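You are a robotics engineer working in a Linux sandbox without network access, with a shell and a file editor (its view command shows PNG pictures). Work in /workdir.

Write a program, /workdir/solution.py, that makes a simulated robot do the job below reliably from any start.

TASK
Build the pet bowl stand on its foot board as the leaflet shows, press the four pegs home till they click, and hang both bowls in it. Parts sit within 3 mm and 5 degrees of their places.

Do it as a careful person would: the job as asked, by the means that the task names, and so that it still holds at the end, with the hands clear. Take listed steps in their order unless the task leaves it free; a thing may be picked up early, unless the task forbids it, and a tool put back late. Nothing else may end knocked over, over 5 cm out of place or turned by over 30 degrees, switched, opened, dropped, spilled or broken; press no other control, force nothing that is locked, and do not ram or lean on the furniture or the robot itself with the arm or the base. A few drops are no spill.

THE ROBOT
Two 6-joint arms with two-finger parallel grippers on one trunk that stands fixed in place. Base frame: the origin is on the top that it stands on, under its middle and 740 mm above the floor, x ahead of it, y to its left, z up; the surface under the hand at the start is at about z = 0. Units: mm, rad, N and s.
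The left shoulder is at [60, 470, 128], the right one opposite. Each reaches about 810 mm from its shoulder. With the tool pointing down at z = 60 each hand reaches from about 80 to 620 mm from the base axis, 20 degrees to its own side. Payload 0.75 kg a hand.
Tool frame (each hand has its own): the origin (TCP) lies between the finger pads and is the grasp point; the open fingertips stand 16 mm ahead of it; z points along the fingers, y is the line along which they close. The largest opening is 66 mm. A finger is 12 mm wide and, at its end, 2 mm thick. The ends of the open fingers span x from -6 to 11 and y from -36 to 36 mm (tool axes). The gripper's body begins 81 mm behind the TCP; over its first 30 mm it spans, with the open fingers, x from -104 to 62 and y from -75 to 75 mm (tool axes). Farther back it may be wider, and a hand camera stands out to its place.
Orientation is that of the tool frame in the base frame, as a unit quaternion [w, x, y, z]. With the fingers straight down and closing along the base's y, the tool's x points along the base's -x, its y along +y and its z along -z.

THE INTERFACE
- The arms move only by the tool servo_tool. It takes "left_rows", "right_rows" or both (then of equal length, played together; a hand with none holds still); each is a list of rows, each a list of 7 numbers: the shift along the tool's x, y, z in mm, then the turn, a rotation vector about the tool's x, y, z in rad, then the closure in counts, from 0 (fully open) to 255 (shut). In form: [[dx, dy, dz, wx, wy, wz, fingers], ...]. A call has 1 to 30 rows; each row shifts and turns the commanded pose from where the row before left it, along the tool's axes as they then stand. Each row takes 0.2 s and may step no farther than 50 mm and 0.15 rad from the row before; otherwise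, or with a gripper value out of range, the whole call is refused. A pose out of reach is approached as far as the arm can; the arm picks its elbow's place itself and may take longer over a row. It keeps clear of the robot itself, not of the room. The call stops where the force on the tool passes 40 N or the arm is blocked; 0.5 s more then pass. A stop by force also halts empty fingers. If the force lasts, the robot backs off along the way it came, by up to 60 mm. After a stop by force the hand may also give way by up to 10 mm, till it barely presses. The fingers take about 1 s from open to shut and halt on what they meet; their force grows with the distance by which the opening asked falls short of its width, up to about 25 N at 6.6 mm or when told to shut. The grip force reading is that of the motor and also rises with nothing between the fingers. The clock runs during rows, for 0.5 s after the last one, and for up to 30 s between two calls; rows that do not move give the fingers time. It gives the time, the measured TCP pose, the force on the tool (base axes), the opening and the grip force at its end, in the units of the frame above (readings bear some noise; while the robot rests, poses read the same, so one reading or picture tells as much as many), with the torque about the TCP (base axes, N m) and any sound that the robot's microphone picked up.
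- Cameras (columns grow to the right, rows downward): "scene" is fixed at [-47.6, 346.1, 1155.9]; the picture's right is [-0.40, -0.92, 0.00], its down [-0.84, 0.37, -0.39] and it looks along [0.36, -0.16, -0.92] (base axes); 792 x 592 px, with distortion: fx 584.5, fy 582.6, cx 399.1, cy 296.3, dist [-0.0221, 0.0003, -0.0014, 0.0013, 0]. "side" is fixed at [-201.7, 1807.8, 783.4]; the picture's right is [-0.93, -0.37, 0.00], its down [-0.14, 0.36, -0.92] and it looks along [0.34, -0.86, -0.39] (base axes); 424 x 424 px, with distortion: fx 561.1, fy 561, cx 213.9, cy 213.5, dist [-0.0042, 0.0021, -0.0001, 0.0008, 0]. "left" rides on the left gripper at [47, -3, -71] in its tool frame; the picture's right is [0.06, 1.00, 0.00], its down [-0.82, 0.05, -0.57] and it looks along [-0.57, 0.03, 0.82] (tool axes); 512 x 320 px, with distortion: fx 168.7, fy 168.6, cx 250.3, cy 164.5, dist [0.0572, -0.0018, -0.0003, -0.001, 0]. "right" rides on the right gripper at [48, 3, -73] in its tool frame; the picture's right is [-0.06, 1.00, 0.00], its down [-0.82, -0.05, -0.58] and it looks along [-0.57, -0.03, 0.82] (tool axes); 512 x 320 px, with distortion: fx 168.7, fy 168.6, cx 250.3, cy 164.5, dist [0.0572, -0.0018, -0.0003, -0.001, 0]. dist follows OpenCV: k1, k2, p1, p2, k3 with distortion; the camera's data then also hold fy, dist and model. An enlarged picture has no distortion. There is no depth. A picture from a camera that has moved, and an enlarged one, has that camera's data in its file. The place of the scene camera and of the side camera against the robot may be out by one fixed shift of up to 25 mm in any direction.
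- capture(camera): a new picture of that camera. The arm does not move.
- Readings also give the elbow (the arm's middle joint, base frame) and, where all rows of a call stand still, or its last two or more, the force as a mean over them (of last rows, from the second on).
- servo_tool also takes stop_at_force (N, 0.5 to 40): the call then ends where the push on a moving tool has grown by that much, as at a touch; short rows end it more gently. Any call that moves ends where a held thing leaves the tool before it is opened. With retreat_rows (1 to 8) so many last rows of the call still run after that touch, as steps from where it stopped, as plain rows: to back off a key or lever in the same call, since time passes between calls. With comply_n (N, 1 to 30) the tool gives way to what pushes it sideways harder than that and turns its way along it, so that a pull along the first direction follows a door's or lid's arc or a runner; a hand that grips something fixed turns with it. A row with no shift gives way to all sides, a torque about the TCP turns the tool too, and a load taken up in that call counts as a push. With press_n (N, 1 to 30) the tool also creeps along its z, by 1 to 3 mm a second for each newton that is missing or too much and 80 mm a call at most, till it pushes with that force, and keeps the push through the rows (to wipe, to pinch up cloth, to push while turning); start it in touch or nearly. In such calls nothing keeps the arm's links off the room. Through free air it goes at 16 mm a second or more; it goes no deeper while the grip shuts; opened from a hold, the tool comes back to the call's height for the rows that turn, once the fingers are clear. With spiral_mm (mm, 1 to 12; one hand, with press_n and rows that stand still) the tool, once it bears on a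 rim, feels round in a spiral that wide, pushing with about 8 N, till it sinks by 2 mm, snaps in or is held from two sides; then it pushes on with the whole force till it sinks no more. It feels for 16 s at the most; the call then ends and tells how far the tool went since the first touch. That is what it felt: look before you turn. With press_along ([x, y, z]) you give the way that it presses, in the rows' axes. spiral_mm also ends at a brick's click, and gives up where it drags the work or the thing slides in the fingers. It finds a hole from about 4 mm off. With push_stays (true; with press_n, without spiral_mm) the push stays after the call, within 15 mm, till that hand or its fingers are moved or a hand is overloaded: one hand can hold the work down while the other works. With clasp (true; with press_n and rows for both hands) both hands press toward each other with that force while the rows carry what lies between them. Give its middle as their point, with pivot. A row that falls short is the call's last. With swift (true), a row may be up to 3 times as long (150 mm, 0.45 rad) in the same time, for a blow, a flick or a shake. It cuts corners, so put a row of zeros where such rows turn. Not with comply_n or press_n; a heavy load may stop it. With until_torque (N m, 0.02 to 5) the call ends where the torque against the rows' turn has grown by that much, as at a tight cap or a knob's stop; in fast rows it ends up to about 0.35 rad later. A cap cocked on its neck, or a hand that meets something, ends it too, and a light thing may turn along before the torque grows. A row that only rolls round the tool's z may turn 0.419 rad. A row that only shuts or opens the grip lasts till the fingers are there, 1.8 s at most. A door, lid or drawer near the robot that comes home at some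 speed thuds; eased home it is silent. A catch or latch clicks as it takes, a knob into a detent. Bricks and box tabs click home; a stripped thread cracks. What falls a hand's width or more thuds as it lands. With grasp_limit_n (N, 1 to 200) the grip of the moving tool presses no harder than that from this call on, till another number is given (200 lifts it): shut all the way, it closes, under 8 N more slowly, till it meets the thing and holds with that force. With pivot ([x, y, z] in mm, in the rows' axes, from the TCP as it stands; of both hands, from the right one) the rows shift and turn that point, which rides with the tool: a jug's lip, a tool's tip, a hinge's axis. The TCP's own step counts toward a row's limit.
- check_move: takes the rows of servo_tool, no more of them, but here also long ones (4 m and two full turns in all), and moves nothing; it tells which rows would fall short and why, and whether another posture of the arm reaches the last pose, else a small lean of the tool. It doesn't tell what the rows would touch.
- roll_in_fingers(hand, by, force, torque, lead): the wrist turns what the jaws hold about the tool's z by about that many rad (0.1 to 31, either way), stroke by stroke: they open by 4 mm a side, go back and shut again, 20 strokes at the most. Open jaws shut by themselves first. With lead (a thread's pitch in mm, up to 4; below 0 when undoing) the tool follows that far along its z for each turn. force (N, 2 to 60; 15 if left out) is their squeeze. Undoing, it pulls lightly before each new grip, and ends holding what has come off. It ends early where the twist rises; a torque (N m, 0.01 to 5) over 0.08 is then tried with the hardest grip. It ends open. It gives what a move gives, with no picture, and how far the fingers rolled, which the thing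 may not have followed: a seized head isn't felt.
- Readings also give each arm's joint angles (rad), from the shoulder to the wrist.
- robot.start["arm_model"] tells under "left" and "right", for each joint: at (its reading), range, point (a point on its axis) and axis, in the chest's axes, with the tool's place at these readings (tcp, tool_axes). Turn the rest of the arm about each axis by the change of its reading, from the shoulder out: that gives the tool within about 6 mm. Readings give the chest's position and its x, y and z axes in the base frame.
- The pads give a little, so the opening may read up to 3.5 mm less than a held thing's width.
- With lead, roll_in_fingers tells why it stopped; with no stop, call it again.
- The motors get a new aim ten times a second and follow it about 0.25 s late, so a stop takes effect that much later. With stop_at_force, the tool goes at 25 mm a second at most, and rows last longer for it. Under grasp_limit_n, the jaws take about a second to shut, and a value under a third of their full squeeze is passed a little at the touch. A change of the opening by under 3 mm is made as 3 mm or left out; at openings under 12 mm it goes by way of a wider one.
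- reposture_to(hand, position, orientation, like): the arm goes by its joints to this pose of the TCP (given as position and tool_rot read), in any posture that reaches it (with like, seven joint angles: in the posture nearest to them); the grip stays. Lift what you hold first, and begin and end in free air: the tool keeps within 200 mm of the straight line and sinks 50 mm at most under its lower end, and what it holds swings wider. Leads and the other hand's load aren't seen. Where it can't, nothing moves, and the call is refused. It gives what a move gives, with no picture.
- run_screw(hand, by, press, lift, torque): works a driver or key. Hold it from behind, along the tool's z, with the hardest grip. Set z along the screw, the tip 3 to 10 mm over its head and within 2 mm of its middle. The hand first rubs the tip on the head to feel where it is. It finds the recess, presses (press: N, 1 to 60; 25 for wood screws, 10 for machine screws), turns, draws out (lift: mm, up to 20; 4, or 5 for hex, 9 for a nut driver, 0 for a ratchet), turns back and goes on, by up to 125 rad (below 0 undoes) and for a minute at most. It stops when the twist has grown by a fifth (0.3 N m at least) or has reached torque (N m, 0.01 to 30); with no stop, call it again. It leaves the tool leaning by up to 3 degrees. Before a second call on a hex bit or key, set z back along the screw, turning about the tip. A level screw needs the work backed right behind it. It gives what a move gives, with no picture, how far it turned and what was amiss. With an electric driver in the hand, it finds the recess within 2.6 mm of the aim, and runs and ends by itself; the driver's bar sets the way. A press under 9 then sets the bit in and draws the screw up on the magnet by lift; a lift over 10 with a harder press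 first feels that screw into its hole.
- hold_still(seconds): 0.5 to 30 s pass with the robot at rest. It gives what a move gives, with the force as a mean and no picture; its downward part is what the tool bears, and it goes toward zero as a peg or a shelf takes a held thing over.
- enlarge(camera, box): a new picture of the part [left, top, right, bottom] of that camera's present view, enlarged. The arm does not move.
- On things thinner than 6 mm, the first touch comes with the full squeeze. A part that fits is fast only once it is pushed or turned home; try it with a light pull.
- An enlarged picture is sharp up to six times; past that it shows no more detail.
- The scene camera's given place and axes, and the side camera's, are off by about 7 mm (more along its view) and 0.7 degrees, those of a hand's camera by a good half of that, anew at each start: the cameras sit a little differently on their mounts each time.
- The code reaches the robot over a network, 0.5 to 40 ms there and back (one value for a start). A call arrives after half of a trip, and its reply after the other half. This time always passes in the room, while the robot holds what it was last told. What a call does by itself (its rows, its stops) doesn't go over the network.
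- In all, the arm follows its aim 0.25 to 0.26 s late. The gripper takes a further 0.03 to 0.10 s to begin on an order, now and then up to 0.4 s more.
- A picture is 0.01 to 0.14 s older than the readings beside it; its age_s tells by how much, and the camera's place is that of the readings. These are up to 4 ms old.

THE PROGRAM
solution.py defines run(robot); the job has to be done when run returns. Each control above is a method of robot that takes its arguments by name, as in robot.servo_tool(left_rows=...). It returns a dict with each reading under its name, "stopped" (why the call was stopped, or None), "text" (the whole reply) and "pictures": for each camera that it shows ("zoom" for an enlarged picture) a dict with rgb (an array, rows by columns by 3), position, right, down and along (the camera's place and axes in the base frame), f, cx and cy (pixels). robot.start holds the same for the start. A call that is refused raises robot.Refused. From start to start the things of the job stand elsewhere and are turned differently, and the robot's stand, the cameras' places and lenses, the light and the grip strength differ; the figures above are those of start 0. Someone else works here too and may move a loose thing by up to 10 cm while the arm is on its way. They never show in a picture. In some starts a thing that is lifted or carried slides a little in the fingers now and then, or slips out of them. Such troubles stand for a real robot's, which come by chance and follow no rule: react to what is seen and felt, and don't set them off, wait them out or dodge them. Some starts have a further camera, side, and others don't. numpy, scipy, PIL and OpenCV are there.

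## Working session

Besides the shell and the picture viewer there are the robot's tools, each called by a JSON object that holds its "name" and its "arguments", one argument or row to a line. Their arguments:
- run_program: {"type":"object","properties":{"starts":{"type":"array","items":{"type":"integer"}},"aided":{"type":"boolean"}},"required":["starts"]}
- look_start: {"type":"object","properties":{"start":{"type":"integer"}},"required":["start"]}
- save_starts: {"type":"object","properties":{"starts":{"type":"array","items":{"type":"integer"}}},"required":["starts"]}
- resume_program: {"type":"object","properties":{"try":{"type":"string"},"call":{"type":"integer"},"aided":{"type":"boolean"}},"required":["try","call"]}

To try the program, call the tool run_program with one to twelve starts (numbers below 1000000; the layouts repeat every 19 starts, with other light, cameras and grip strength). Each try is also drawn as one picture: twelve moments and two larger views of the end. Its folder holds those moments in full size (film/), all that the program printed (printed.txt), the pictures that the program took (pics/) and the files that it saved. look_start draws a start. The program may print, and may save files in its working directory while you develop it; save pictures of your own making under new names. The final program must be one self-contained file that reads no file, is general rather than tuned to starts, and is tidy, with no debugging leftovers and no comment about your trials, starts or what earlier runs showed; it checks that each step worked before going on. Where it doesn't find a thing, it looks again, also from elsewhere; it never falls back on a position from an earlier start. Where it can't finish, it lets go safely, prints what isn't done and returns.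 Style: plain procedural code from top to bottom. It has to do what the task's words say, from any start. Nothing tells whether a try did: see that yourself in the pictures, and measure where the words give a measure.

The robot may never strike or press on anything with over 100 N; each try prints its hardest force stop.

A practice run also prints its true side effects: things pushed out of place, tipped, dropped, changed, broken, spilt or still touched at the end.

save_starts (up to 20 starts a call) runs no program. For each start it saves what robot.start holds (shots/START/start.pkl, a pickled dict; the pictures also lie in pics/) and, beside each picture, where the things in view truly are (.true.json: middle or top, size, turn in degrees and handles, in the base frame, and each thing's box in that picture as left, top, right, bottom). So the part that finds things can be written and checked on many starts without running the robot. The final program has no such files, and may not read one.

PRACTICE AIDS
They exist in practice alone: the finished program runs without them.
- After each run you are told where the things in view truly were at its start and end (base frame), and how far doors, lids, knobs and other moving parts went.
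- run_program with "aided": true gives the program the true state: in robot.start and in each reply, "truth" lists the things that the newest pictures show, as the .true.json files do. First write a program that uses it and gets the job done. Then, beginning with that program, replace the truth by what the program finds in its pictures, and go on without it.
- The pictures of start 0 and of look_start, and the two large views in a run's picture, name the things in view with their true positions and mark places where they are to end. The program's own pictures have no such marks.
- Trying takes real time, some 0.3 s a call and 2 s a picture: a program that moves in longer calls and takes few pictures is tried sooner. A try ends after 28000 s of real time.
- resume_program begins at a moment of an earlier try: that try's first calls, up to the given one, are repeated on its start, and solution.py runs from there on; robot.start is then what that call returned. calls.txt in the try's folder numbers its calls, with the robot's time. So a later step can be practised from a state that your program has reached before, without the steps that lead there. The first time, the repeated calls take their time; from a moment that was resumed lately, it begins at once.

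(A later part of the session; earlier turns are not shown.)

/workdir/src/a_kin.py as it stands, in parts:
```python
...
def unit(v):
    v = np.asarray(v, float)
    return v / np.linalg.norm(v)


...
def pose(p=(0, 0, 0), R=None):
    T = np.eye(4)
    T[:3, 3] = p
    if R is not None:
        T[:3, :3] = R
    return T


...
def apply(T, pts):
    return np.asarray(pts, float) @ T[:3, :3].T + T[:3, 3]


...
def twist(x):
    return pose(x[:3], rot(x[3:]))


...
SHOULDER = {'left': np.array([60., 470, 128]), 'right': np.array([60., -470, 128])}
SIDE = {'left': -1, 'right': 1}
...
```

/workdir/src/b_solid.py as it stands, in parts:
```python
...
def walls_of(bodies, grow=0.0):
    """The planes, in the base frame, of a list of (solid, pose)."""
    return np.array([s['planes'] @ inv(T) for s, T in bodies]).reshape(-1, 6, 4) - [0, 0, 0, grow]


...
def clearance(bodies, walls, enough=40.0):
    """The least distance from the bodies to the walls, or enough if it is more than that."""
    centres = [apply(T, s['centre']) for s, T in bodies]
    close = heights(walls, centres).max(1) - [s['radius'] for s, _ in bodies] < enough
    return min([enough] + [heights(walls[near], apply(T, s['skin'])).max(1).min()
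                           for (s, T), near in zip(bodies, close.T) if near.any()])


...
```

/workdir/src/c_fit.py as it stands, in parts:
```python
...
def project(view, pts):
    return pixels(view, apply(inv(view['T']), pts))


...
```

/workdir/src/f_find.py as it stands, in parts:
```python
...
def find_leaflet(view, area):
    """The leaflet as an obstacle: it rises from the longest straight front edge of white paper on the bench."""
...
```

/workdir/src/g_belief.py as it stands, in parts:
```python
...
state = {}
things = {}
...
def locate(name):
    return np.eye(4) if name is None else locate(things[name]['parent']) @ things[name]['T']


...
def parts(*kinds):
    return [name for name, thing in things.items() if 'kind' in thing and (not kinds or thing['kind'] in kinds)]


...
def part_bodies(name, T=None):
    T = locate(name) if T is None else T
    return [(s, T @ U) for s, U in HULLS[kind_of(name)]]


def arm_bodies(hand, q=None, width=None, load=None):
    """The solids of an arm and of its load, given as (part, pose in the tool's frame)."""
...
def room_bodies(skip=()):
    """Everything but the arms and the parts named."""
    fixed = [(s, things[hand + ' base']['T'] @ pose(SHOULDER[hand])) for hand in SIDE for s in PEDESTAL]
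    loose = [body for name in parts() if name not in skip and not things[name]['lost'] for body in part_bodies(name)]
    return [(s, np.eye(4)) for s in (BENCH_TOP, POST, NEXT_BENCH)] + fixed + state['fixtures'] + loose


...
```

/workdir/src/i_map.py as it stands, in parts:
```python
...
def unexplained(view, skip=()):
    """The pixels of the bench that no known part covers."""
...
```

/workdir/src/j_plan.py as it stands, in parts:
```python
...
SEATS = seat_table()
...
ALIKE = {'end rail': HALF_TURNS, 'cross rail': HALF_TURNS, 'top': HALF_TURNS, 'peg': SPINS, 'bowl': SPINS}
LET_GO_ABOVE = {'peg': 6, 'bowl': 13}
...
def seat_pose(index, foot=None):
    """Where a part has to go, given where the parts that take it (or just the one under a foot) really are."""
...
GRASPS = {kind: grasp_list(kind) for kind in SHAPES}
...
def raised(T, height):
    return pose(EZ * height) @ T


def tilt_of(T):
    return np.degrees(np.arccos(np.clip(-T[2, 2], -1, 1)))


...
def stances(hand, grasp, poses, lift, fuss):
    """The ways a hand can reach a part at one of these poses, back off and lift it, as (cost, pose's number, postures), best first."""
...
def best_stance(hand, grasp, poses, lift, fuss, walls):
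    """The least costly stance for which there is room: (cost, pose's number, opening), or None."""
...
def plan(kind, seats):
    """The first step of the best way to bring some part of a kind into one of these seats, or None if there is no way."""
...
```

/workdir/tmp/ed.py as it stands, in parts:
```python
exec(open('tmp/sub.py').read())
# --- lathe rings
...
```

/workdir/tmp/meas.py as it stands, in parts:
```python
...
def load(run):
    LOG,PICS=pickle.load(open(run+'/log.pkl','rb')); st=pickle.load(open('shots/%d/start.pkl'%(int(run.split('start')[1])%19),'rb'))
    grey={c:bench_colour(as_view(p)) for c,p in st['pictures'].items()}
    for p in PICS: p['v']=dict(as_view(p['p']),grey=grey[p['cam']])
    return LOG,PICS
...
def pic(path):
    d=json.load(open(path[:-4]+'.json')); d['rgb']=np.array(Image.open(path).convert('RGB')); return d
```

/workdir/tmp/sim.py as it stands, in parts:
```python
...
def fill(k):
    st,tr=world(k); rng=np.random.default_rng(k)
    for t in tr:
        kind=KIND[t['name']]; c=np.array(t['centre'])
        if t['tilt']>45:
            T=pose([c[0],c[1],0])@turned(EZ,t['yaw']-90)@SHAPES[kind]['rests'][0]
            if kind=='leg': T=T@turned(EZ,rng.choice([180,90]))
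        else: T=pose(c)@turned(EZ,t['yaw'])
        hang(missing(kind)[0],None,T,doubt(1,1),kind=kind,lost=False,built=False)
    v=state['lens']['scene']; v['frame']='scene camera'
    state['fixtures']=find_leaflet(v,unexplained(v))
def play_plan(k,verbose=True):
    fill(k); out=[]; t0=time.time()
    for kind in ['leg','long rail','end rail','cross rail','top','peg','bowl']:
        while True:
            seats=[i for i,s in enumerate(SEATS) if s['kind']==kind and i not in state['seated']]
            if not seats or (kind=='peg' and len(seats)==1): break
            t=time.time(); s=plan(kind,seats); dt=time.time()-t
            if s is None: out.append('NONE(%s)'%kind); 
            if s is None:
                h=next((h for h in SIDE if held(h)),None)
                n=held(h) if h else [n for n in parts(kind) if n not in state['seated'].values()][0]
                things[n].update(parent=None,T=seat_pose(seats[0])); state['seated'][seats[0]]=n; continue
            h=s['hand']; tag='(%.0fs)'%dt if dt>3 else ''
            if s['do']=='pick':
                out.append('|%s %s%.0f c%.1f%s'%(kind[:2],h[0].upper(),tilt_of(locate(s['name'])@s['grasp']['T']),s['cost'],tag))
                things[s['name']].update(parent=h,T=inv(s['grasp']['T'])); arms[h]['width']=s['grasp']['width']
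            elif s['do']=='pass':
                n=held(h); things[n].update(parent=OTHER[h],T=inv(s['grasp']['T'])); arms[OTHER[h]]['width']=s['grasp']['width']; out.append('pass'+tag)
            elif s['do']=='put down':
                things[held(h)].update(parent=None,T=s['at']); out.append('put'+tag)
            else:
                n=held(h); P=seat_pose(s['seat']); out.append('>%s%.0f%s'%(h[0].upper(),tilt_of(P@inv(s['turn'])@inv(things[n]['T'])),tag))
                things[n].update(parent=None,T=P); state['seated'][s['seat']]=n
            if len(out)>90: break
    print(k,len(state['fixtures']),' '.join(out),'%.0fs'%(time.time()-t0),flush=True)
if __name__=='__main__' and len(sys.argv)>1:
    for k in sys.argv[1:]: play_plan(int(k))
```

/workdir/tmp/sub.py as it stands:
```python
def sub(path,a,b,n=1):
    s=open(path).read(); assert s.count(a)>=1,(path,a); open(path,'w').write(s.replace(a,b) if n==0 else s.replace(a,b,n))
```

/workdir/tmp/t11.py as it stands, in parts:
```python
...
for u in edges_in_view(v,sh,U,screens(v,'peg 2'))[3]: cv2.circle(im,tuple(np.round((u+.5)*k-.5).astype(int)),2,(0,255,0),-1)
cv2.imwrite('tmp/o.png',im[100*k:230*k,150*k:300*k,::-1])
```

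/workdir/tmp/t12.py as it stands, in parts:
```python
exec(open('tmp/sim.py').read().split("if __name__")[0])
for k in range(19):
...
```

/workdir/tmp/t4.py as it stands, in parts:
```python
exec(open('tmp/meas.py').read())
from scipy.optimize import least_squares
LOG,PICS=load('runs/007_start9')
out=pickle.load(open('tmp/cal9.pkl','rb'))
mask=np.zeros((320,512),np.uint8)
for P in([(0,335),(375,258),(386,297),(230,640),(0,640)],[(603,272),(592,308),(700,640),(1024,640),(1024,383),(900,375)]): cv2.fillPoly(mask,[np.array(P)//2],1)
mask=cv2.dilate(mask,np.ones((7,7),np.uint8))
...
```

```bash
cd /workdir && pkill -f sim.py; python3 - <<'EOF'
exec(open('tmp/sub.py').read())
s=open('tmp/sim.py').read()
s=s.replace("if s is None: out.append('NONE(%s)'%kind); ","if s is None: out.append('NONE(%s %s)'%(kind,why(kind,seats)))")
s=s.replace("def play_plan(k,verbose=True):","""def why(kind,seats):
    alike=[pose(R=R) for R in ALIKE.get(kind,[np.eye(3)])]; o=[]
    for n in parts(kind):
        if n in state['seated'].values(): continue
        T=locate(n); w=walls_of(room_bodies([n])); h=min(SIDE,key=lambda h:np.linalg.norm(T[:3,3]-SHOULDER[h])); d=(T[:3,3]-SHOULDER[h])*[1,1,0]
        a=sum(bool(stances(hh,g,[T@S for S in alike],50,.4)) for hh in SIDE for g in GRASPS[kind]); b=sum(bool(best_stance(hh,g,[T@S for S in alike],50,.4,lambda i:w)) for hh in SIDE for g in GRASPS[kind])
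        near=min((clearance(part_bodies(n),walls_of(part_bodies(m)),200),m) for m in parts() if m!=n)
        o.append('%s r%.0f ang%.0f reach%d room%d near %.0f %s leaflet %.0f'%(T[:2,3].round(),np.linalg.norm(d),np.degrees(np.arccos(unit(d)@T[:3,0 if 'rail' in kind else 2])),a,b,*near,clearance(part_bodies(n),walls_of(state['fixtures']),200)))
    w=walls_of(room_bodies()); P=[raised(seat_pose(i),LET_GO_ABOVE.get(kind,0))@S for i in seats for S in alike]
    o.append('ends %d/%d'%(sum(bool(best_stance(hh,g,P,SEATS[seats[0]]['depth']+30,1.5,lambda i:w)) for hh in SIDE for g in GRASPS[kind]),sum(bool(stances(hh,g,P,SEATS[seats[0]]['depth']+30,1.5)) for hh in SIDE for g in GRASPS[kind])))
    return o
import os,signal
ONLY=os.environ.get('ONLY','').split(',')
def alarm(*a): raise TimeoutError
signal.signal(signal.SIGALRM,alarm)
def play_plan(k,verbose=True):""")
s=s.replace("            t=time.time(); s=plan(kind,seats); dt=time.time()-t\n","""            if ONLY[0] and kind[:2] not in ONLY:
                n=[n for n in parts(kind) if n not in state['seated'].values()][0]; things[n].update(parent=None,T=seat_pose(seats[0])); state['seated'][seats[0]]=n; continue
            t=time.time(); signal.alarm(40)
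            try: s=plan(kind,seats)
            except TimeoutError: s=None; out.append('TIMEOUT')
            signal.alarm(0); dt=time.time()-t
""")
open('tmp/sim.py','w').write(s)
EOF
export OMP_NUM_THREADS=1; (ONLY=pe timeout 560 python3 tmp/sim.py 3 8 11 13 16 18 5 6 7 9 > tmp/s1.txt 2>&1 &) ; ONLY=le,en,lo,cr timeout 560 python3 tmp/sim.py 1 15 18 5 6 7 8 9 > tmp/s2.txt 2>&1; sleep 5; cat tmp/s1.txt tmp/s2.txt | cut -c1-700
```

```text
3 1 |pe R38 c2.1 >R42 |pe L20 c2.8 put |pe L38 c1.6 >L42 NONE(peg ['[ 542. -162.] r572 ang135 reach7 room0 near 87 board leaflet 2', 'ends 10/10']) 6s
8 1 NONE(peg ['[466. 116.] r539 ang52 reach10 room0 near 30 board leaflet 70', '[683. 479.] r623 ang73 reach6 room0 near 200 board leaflet 50', '[543.  26.] r656 ang34 reach4 room0 near 62 peg 1 leaflet -3', 'ends 9/9']) NONE(peg ['[683. 479.] r623 ang73 reach6 room0 near 200 board leaflet 50', '[543.  26.] r656 ang34 reach4 room0 near 82 bowl 2 leaflet -3', 'ends 9/9']) NONE(peg ['[543.  26.] r656 ang34 reach4 room0 near 82 bowl 2 leaflet -3', 'ends 9/9']) 1s
11 1 |pe L20 c1.1 >L20 |pe L15 c3.1 put |pe L38 c1.6 >L42 NONE(peg ['[ 591. -258.] r572 ang18 reach6 room0 near 49 bowl 2 leaflet -19', 'ends 7/10']) 5s
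13 1 |pe L38 c1.8 >L42 |pe R38 c3.3 >R42 NONE(peg ['[539. 170.] r565 ang13 reach5 room0 near 110 board leaflet -0', 'ends 10/10']) 3s
16 1 |pe L20 c1.1 >L20 |pe R15 c3.2 put |pe R38 c1.6 >R42 NONE(peg ['[539. 273.] r518 ang145 reach8 room2 near 95 board leaflet 24', 'ends 9/9']) 7s
18 1 |pe L38 c1.6 >L42 NONE(peg ['[385. -52.] r529 ang148 reach16 room0 near 37 board leaflet 152', '[560. 240.] r550 ang29 reach6 room0 near 200 board leaflet 0', 'ends 10/10']) NONE(peg ['[560. 240.] r550 ang29 reach6 room0 near 200 board leaflet 0', 'ends 9/9']) 1s
5 1 |pe L20 c0.4 >L20 |pe L20 c4.2 put |pe L38 c1.6 >L42 |pe R15 c4.6 put |pe R38 c1.6 >R42 9s
6 1 |pe L20 c2.5 put |pe L38 c1.6 >L42 |pe R0 c3.2 put |pe R38 c1.6 >R42 |pe R15 c7.2 put |pe L40 c4.2 put |pe L38 c1.8 >L42 16s
7 1 |pe L38 c2.0 >L42 |pe L38 c2.0 >L42 |pe L20 c2.6 put |pe L38 c1.6 >L42 6s
9 1 |pe L20 c0.4 >L20 |pe L0 c0.0 >L0 |pe L38 c1.6 >L42 1s
1 1 |le R0 c1.0 pass >L0 |le R0 c1.0 pass >L0 |le R0 c2.7 pass >L35 |le R0 c2.9 pass >L35 |lo R20 c1.0 put |lo R0 c0.0 >R0 |lo R20 c0.8 >R20 |en L0 c0.0 >L0 NONE(end rail ['[171. 365.] r153 ang63 reach30 room0 near 33 top leaflet 200', 'ends 28/30']) |cr R0 c0.0 >R0 6s
15 1 |le R0 c1.0 pass >L0 |le R0 c1.0 pass >L0 |le R0 c1.5 pass >L20 NONE(leg ['[ 441. -367.] r395 ang93 reach12 room9 near 30 bowl 2 leaflet 157', 'ends 5/33']) |lo L0 c0.0 >L0 |lo R35 c2.6 put |lo L0 c0.9 >L0 |en L0 c0.0 >L0 |en L20 c1.5 put |en R20 c0.4 >R20 |cr R20 c1.4 put |cr L20 c0.5 >L20 11s
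18 1 |le R0 c1.0 pass >L0 |le R0 c1.0 pass >L0 |le R0 c1.5 pass >L20 |le R0 c1.7 pass >L20 |lo L0 c0.4 >L0 |lo L20 c0.4 >L20 |en L0 c0.0 >L0 NONE(end rail ['[184. 391.] r147 ang64 reach30 room0 near 27 top leaflet 200', 'ends 50/60']) |cr R35 c2.7 pass >L0 7s
5 1 |le R0 c1.0 pass >L0 |le R0 c1.1 pass >L0 |le R0 c2.0 pass >L20 |le R20 c2.1 pass >L35 |lo L0 c0.0 >L0 |lo L0 c0.7 >L0 |en L0 c0.0 >L0 |en L35 c3.5 >L35 |cr R35 c2.5 pass >L0 9s
6 1 |le R0 c1.0 pass >L0 |le R0 c1.0 pass >L0 |le R0 c1.1 pass >L0 |le R0 c1.5 pass >L20 |lo L0 c0.0 >L0 |lo L20 c0.9 >L20 |en L0 c0.0 >L0 |en L20 c0.4 >L20 |cr R35 c2.2 put |cr L20 c0.5 >L20 6s
7 1 |le R0 c1.0 pass >L0 |le R0 c1.1 pass >L0 |le R0 c1.1 pass >L0 |le R20 c1.8 pass >L20 |lo L0 c0.0 >L0 |lo L0 c0.0 >L0 |en L0 c0.0 >L0 |en L0 c0.1 >L0 |cr R20 c1.4 put |cr L0 c0.0 >L0 5s
8 1 |le R0 c1.0 pass >L0 |le R0 c1.0 pass >L0 |le R0 c1.1 pass >L0 |le R0 c1.3 pass >L0 |lo L0 c0.0 >L0 |lo L0 c0.0 >L0 |en L0 c0.0 >L0 |en L0 c0.0 >L0 |cr R0 c0.8 put |cr L0 c0.0 >L0 5s
9 1 |le R0 c1.0 pass >L0 |le R0 c1.0 pass >L0 |le R0 c1.0 pass >L0 |le R0 c1.5 pass >L20 |lo L0 c0.3 >L0 |lo L20 c0.5 >L20 |en L0 c0.0 >L0 |en L0 c0.2 >L0 |cr R20 c1.0 put |cr L0 c0.0 >L0 5s
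```

```bash
cd /workdir && cat > tmp/t13.py <<'EOF'
exec(open('tmp/sim.py').read().split("if __name__")[0])
ims=[]
for k,c in ((11,(591,-258)),(8,(543,26)),(13,(539,170)),(18,(560,240)),(3,(542,-162)),(16,(539,273))):
    fill(k); v=state['lens']['scene']; z=3
    im=cv2.resize(pic('shots/%d/pics/000_scene.png'%k)['rgb'],None,fx=z,fy=z,interpolation=cv2.INTER_CUBIC)
    b,T=state['fixtures'][0]; P=project(v,apply(T,[(-4,-213,0),(-4,213,0),(135,213,262),(135,-213,262)]))
    cv2.polylines(im,[(P*z).astype(np.int32)],True,(255,0,0),1)
    u=project(v,np.array([[*c,7]]))[0]*z; cv2.circle(im,tuple(u.astype(int)),40,(0,255,0),1)
    m=(P.mean(0)*z+[0,120]).astype(int); x0=np.clip(m[0]-450,0,im.shape[1]-900); y0=np.clip(m[1]-400,0,im.shape[0]-800)
    o=cv2.resize(im[y0:y0+800,x0:x0+900],(640,570),interpolation=cv2.INTER_AREA); cv2.putText(o,str(k),(5,25),0,.8,(0,255,0),2); ims.append(o)
cv2.imwrite('tmp/o.png',np.vstack([np.hstack(ims[:3]),np.hstack(ims[3:])])[...,::-1])
EOF
python3 tmp/t13.py
```

```text
(no output)
```

View /workdir/tmp/o.png

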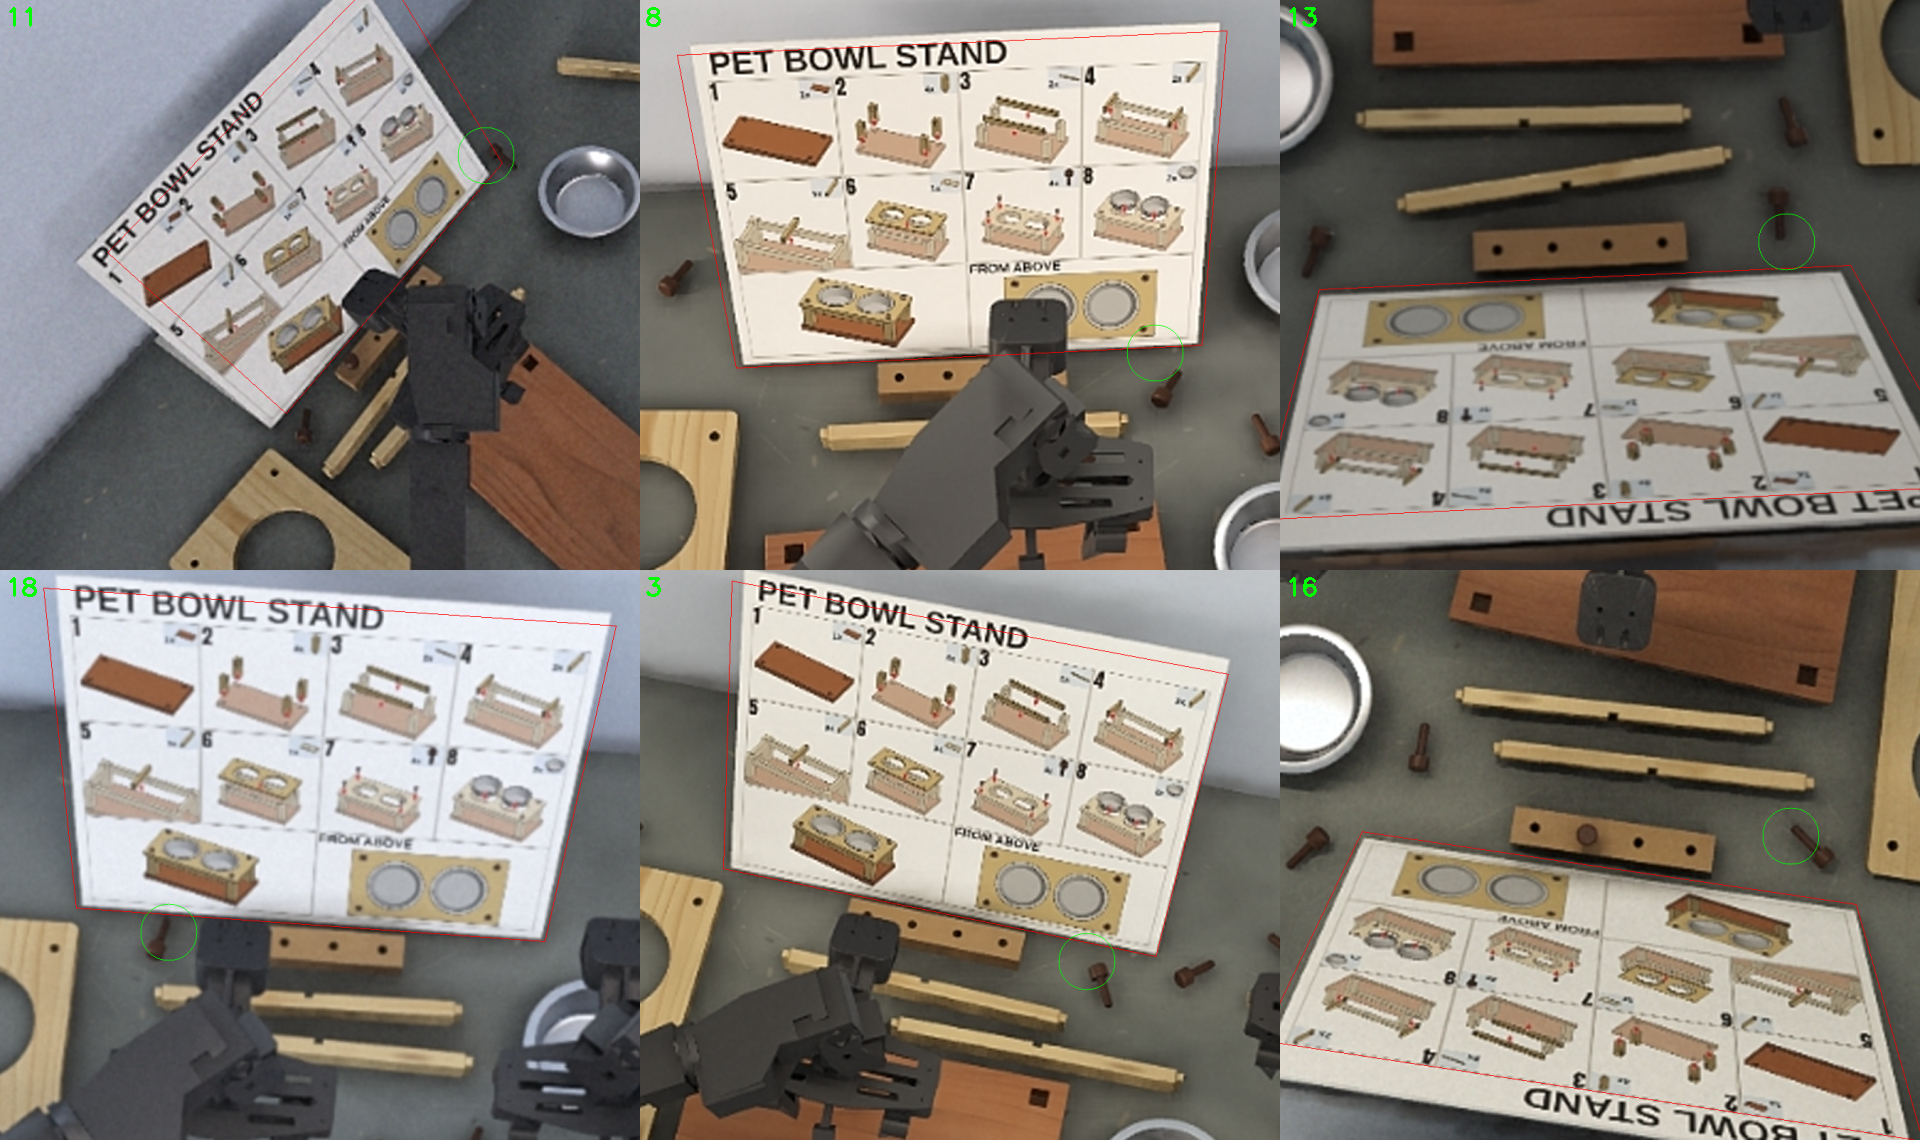

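```bash
cd /workdir && python3 - <<'EOF'
import json
print(json.load(open('shots/8/pics/000_scene.true.json'))['things'][0])
s=open('tmp/sim.py').read()
s=s.replace("    state['fixtures']=find_leaflet(v,unexplained(v))","""    from scipy.optimize import least_squares
    C=np.array([t['centre'] for t in tr if t['name'] in('dark peg','stand leg','end rail','narrow cross rail')]); U=np.array([np.reshape(t['box'],(2,2)).mean(0) for t in tr if t['name'] in('dark peg','stand leg','end rail','narrow cross rail')])
    r=least_squares(lambda x:np.r_[(project(dict(v,T=v['T']@twist(x)),C)-U).ravel(),x/[14,14,18,.014,.014,.014]],np.zeros(6),loss='soft_l1',x_scale=[1,1,1,.001,.001,.001])
    v['T']=v['T']@twist(r.x); things['scene camera']['T']=v['T']
    state['fixtures']=find_leaflet(v,unexplained(v))""")
open('tmp/sim.py','w').write(s)
EOF
export OMP_NUM_THREADS=1; (ONLY=pe timeout 560 python3 tmp/sim.py 0 1 2 3 4 5 6 7 8 9 > tmp/s1.txt 2>&1 &) ; ONLY=pe timeout 560 python3 tmp/sim.py 10 11 12 13 14 15 16 17 18 > tmp/s2.txt 2>&1; sleep 15; cat tmp/s1.txt tmp/s2.txt | cut -c1-700
```

```text
{'name': 'foot board', 'centre': [335.0, 217.0, 12.0], 'size': [340.0, 170.0, 24.0], 'yaw': -87.0, 'tilt': 0, 'foot_top_z': [0.0, 24.0], 'box': [284, 306, 480, 416]}
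0 1 |pe R38 c2.2 >R42 |pe L20 c3.8 put |pe L38 c2.0 >L42 |pe L15 c4.6 put |pe L38 c2.0 >L42 11s
1 1 |pe L20 c0.4 >L20 |pe L20 c3.1 put |pe L38 c1.6 >L42 |pe L15 c3.5 put |pe L38 c2.0 >L42 9s
2 1 |pe L38 c2.2 >L42 |pe L0 c3.0 put |pe L38 c1.6 >L42 |pe L20 c2.6 put |pe L38 c1.7 >L42 10s
3 1 |pe R38 c2.1 >R42 |pe L20 c2.8 put |pe L38 c1.6 >L42 |pe R15 c3.8 put |pe R38 c1.6 >R42 10s
4 1 |pe R38 c1.9 >R42 |pe R0 c3.0 put |pe L20 c3.0 put |pe L38 c1.6 >L42 |pe R20 c3.5 put |pe R38 c2.0 >R42 13s
Traceback (most recent call last):
  File "/workdir/tmp/sim.py", line 71, in <module>
    for k in sys.argv[1:]: play_plan(int(k))
                           ~~~~~~~~~^^^^^^^^
  File "/workdir/tmp/sim.py", line 41, in play_plan
    fill(k); out=[]; t0=time.time()
    ~~~~^^^
  File "/workdir/tmp/sim.py", line 21, in fill
    C=np.array([t['centre'] for t in tr if t['name'] in('dark peg','stand leg','end rail','narrow cross rail')]); U=np.array([np.reshape(t['box'],(2,2)).mean(0) for t in tr if t['name'] in('dark peg','stand leg','end rail','narrow cross rail')])
                                                                                                                                         ~^^^^^^^
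KeyError: 'box'
10 1 |pe L0 c2.4 put |pe L38 c1.6 >L42 |pe L20 c2.7 put |pe L38 c1.7 >L42 |pe L20 c3.1 put |pe L38 c1.7 >L42 12s
11 1 |pe L20 c1.1 >L20 |pe L15 c3.1 put |pe L38 c1.6 >L42 NONE(peg ['[ 591. -258.] r572 ang18 reach6 room0 near 49 bowl 2 leaflet 3', 'ends 7/10']) 5s
12 1 |pe R38 c1.9 >R42 |pe R38 c2.0 >R42 |pe R40 c6.4 put |pe R38 c4.4 put |pe L38 c2.3 >L42 9s
13 1 |pe L38 c1.6 >L42 |pe L20 c2.9 put |pe L38 c1.6 >L42 |pe R38 c2.9 >R42 7s
14 1 |pe R38 c1.7 >R42 |pe L0 c3.1 put |pe L38 c1.6 >L42 |pe L20 c4.7 put |pe L0 c3.7 put |pe L38 c1.6 >L42 12s
15 1 |pe L0 c2.4 put |pe L38 c1.6 >L42 |pe L0 c2.7 put |pe L38 c1.6 >L42 |pe R38 c3.0 >R42 9s
16 1 |pe L20 c1.1 >L20 |pe R15 c3.2 put |pe R38 c1.6 >R42 NONE(peg ['[539. 273.] r518 ang145 reach8 room1 near 95 board leaflet 20', 'ends 9/9']) 7s
17 1 |pe L20 c2.6 put |pe L38 c1.6 >L42 |pe R20 c3.9 put |pe R38 c1.7 >R42 |pe R40 c5.4 put |pe R38 c1.7 >R42 13s
18 1 |pe L38 c1.6 >L42 |pe L20 c3.2 put |pe L38 c1.6 >L42 NONE(peg ['[385. -52.] r529 ang148 reach16 room0 near 37 board leaflet 160', 'ends 9/9']) 6s
```

```bash
cd /workdir && sed -i "s/for t in tr if t\['name'\] in('dark peg'/for t in tr if 'box' in t and t['name'] in('dark peg'/g" tmp/sim.py && cat > tmp/t14.py <<'EOF'
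exec(open('tmp/sim.py').read().split("if __name__")[0])
def case(k,xy,kind='peg'):
    fill(k); n=min(parts(kind),key=lambda n:np.linalg.norm(locate(n)[:2,3]-xy))
    for i,s in enumerate(SEATS):
        if s['kind']==kind: break
        if i:
            m=[m for m in parts(s['kind']) if m not in state['seated'].values()][0]; things[m].update(parent=None,T=seat_pose(i)); state['seated'][i]=m
    alike=[pose(R=R) for R in ALIKE.get(kind,[np.eye(3)])]; B=room_bodies([n]); w=walls_of(B); print('case',k,n,locate(n)[:3,3].round())
    names=['bench','post','next']+['ped']*6+['leaf']*len(state['fixtures'])+[m for m in parts() if m!=n for _ in part_bodies(m)]
    rows=[]
    for h in SIDE:
        for gi,g in enumerate(GRASPS[kind]):
            for c,i,P in stances(h,g,[locate(n)@S for S in alike],50,.4):
                bodies=[arm_bodies(h,q,66) for q in P]
                b=min((clearance(b[1:2]+b[10:],w[j:j+1],22),names[j],pi) for pi,b in enumerate(bodies) for j in range(len(w)))
                f=arm_bodies(h,P[0],g['width']+11)[2:10]
                t=min((clearance(f,w[j:j+1],8),names[j]) for j in range(len(w)))
                rows.append((min(b[0]-7,t[0]),'%s g%d s%d tilt %.0f body %.0f %s %d tips %.1f %s'%(h,gi,i,tilt_of(locate(n)@alike[i]@g['T']),*b,*t)))
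    for r in sorted(rows)[::-1][:6]: print('  ',r[1])
case(11,(591,-258)); case(18,(385,-52)); case(8,(466,116)); case(8,(683,479)); case(8,(543,26)); case(16,(539,273)); case(1,(171,365),'end rail'); case(18,(184,391),'end rail')
EOF
python3 tmp/t14.py
```

```text
case 11 peg 3 [ 591. -258.    7.]
   right g12 s1 tilt 43 body 8 bowl 2 0 tips -1.1 leaf
   right g9 s13 tilt 25 body 10 leaf 0 tips -1.5 leaf
   right g9 s12 tilt 20 body 9 leaf 0 tips -2.2 leaf
   right g10 s23 tilt 25 body 11 leaf 0 tips -3.5 leaf
   right g12 s0 tilt 40 body -0 bowl 2 0 tips -2.5 leaf
   right g11 s13 tilt 43 body -4 bowl 2 0 tips -1.2 leaf
case 18 peg 1 [385. -52.   7.]
   right g9 s11 tilt 25 body 22 bench 0 tips -0.3 bench
   right g10 s23 tilt 25 body 22 bench 0 tips -0.3 bench
   left g9 s13 tilt 25 body 4 top 0 tips -0.3 bench
   right g7 s12 tilt 0 body -1 leg 4 0 tips 5.0 bench
   right g7 s11 tilt 15 body -1 top 0 tips 1.1 bench
   right g5 s11 tilt 24 body -4 top 0 tips -0.3 bench
case 8 peg 1 [466. 116.   7.]
   left g12 s23 tilt 43 body -3 top 0 tips -1.0 bench
   left g11 s11 tilt 43 body -3 top 0 tips -0.9 bench
   left g9 s11 tilt 25 body -5 top 0 tips -0.3 bench
   left g10 s23 tilt 25 body -6 top 0 tips -0.3 bench
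   left g12 s0 tilt 40 body -6 long rail 2 0 tips 2.9 bench
   left g11 s12 tilt 40 body -6 top 1 tips 2.9 bench
case 8 peg 2 [683. 479.   7.]
   left g9 s13 tilt 25 body 8 leaf 2 tips -0.3 bench
   left g11 s13 tilt 43 body 8 bench 0 tips -0.9 bench
   left g12 s1 tilt 43 body 16 leaf 0 tips -1.0 bench
   left g7 s13 tilt 15 body -21 leaf 0 tips 1.1 bench
   left g10 s1 tilt 25 body -22 leaf 0 tips -0.3 bench
   left g8 s1 tilt 15 body -56 leaf 0 tips -0.5 leaf
case 8 peg 3 [543.  26.   7.]
   left g11 s12 tilt 40 body 12 top 1 tips 2.9 bench
   left g12 s0 tilt 40 body 14 top 1 tips 2.9 bench
   left g10 s1 tilt 25 body 2 top 1 tips -0.3 bench
   left g11 s11 tilt 43 body -3 leaf 0 tips -0.9 bench
   left g9 s13 tilt 25 body -4 top 1 tips -0.3 bench
   left g11 s13 tilt 43 body -7 leg 4 1 tips -0.9 bench
case 16 peg 1 [539. 273.   7.]
   left g7 s13 tilt 15 body 7 leaf 0 tips 1.1 bench
   left g10 s1 tilt 25 body 7 leaf 0 tips -0.3 bench
   left g10 s0 tilt 20 body 3 leaf 0 tips 3.6 bench
   left g5 s11 tilt 24 body 3 top 1 tips -0.3 bench
   left g7 s12 tilt 0 body 2 leaf 0 tips 5.0 bench
   left g8 s23 tilt 15 body 1 top 0 tips 1.1 bench
case 1 end rail 1 [171. 365.  14.]
   left g42 s0 tilt 20 body 22 bench 0 tips 1.4 ped
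   left g27 s1 tilt 20 body 22 bench 0 tips 1.4 ped
   left g40 s0 tilt 0 body 22 bench 0 tips 1.1 ped
   left g25 s1 tilt 0 body 22 bench 0 tips 1.1 ped
   left g46 s0 tilt 20 body 22 bench 0 tips 1.0 ped
   left g21 s1 tilt 20 body 22 bench 0 tips 1.0 ped
case 18 end rail 1 [184. 391.  14.]
   left g43 s1 tilt 35 body 6 ped 0 tips -7.3 ped
   left g28 s0 tilt 35 body 6 ped 0 tips -7.3 ped
   left g3 s1 tilt 35 body 7 leg 2 0 tips -7.4 ped
   left g8 s0 tilt 35 body 7 leg 2 0 tips -7.4 ped
   left g45 s0 tilt 0 body 4 ped 2 tips -7.7 ped
   left g20 s1 tilt 0 body 4 ped 2 tips -7.7 ped
```

```bash
cd /workdir && cat > tmp/t13.py <<'EOF'
exec(open('tmp/sim.py').read().split("if __name__")[0])
ims=[]
for k,h in ((18,'left'),(18,'right'),(13,'left'),(13,'right'),(11,'left'),(11,'right')):
    fill(k); v=state['lens']['scene']; z=4
    im=pic('shots/%d/pics/000_scene.png'%k)['rgb']; im=(255*(im/255.)**.6).astype(np.uint8); im=cv2.resize(im,None,fx=z,fy=z,interpolation=cv2.INTER_CUBIC)
    S=SHOULDER[h]*[1,1,0]; a=(np.arange(8)+.5)*np.pi/4
    for R,zz,c in ((102,0,(255,0,0)),(102,12,(255,255,0)),(65,75,(0,255,0))):
        P=project(v,S+np.c_[np.cos(a)*R/.924,np.sin(a)*R/.924,a*0+zz]); cv2.polylines(im,[((P+.5)*z).astype(np.int32)],True,c,1)
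    m=(project(v,S[None])[0]*z).astype(int); x0=np.clip(m[0]-400,0,im.shape[1]-800); y0=np.clip(m[1]-350,0,im.shape[0]-700)
    o=cv2.resize(im[y0:y0+700,x0:x0+800],(640,560),interpolation=cv2.INTER_AREA); cv2.putText(o,str(k)+h,(5,25),0,.8,(0,255,0),2); ims.append(o)
cv2.imwrite('tmp/o.png',np.vstack([np.hstack(ims[:3]),np.hstack(ims[3:])])[...,::-1])
EOF
python3 tmp/t13.py
```

```text
(no output)
```

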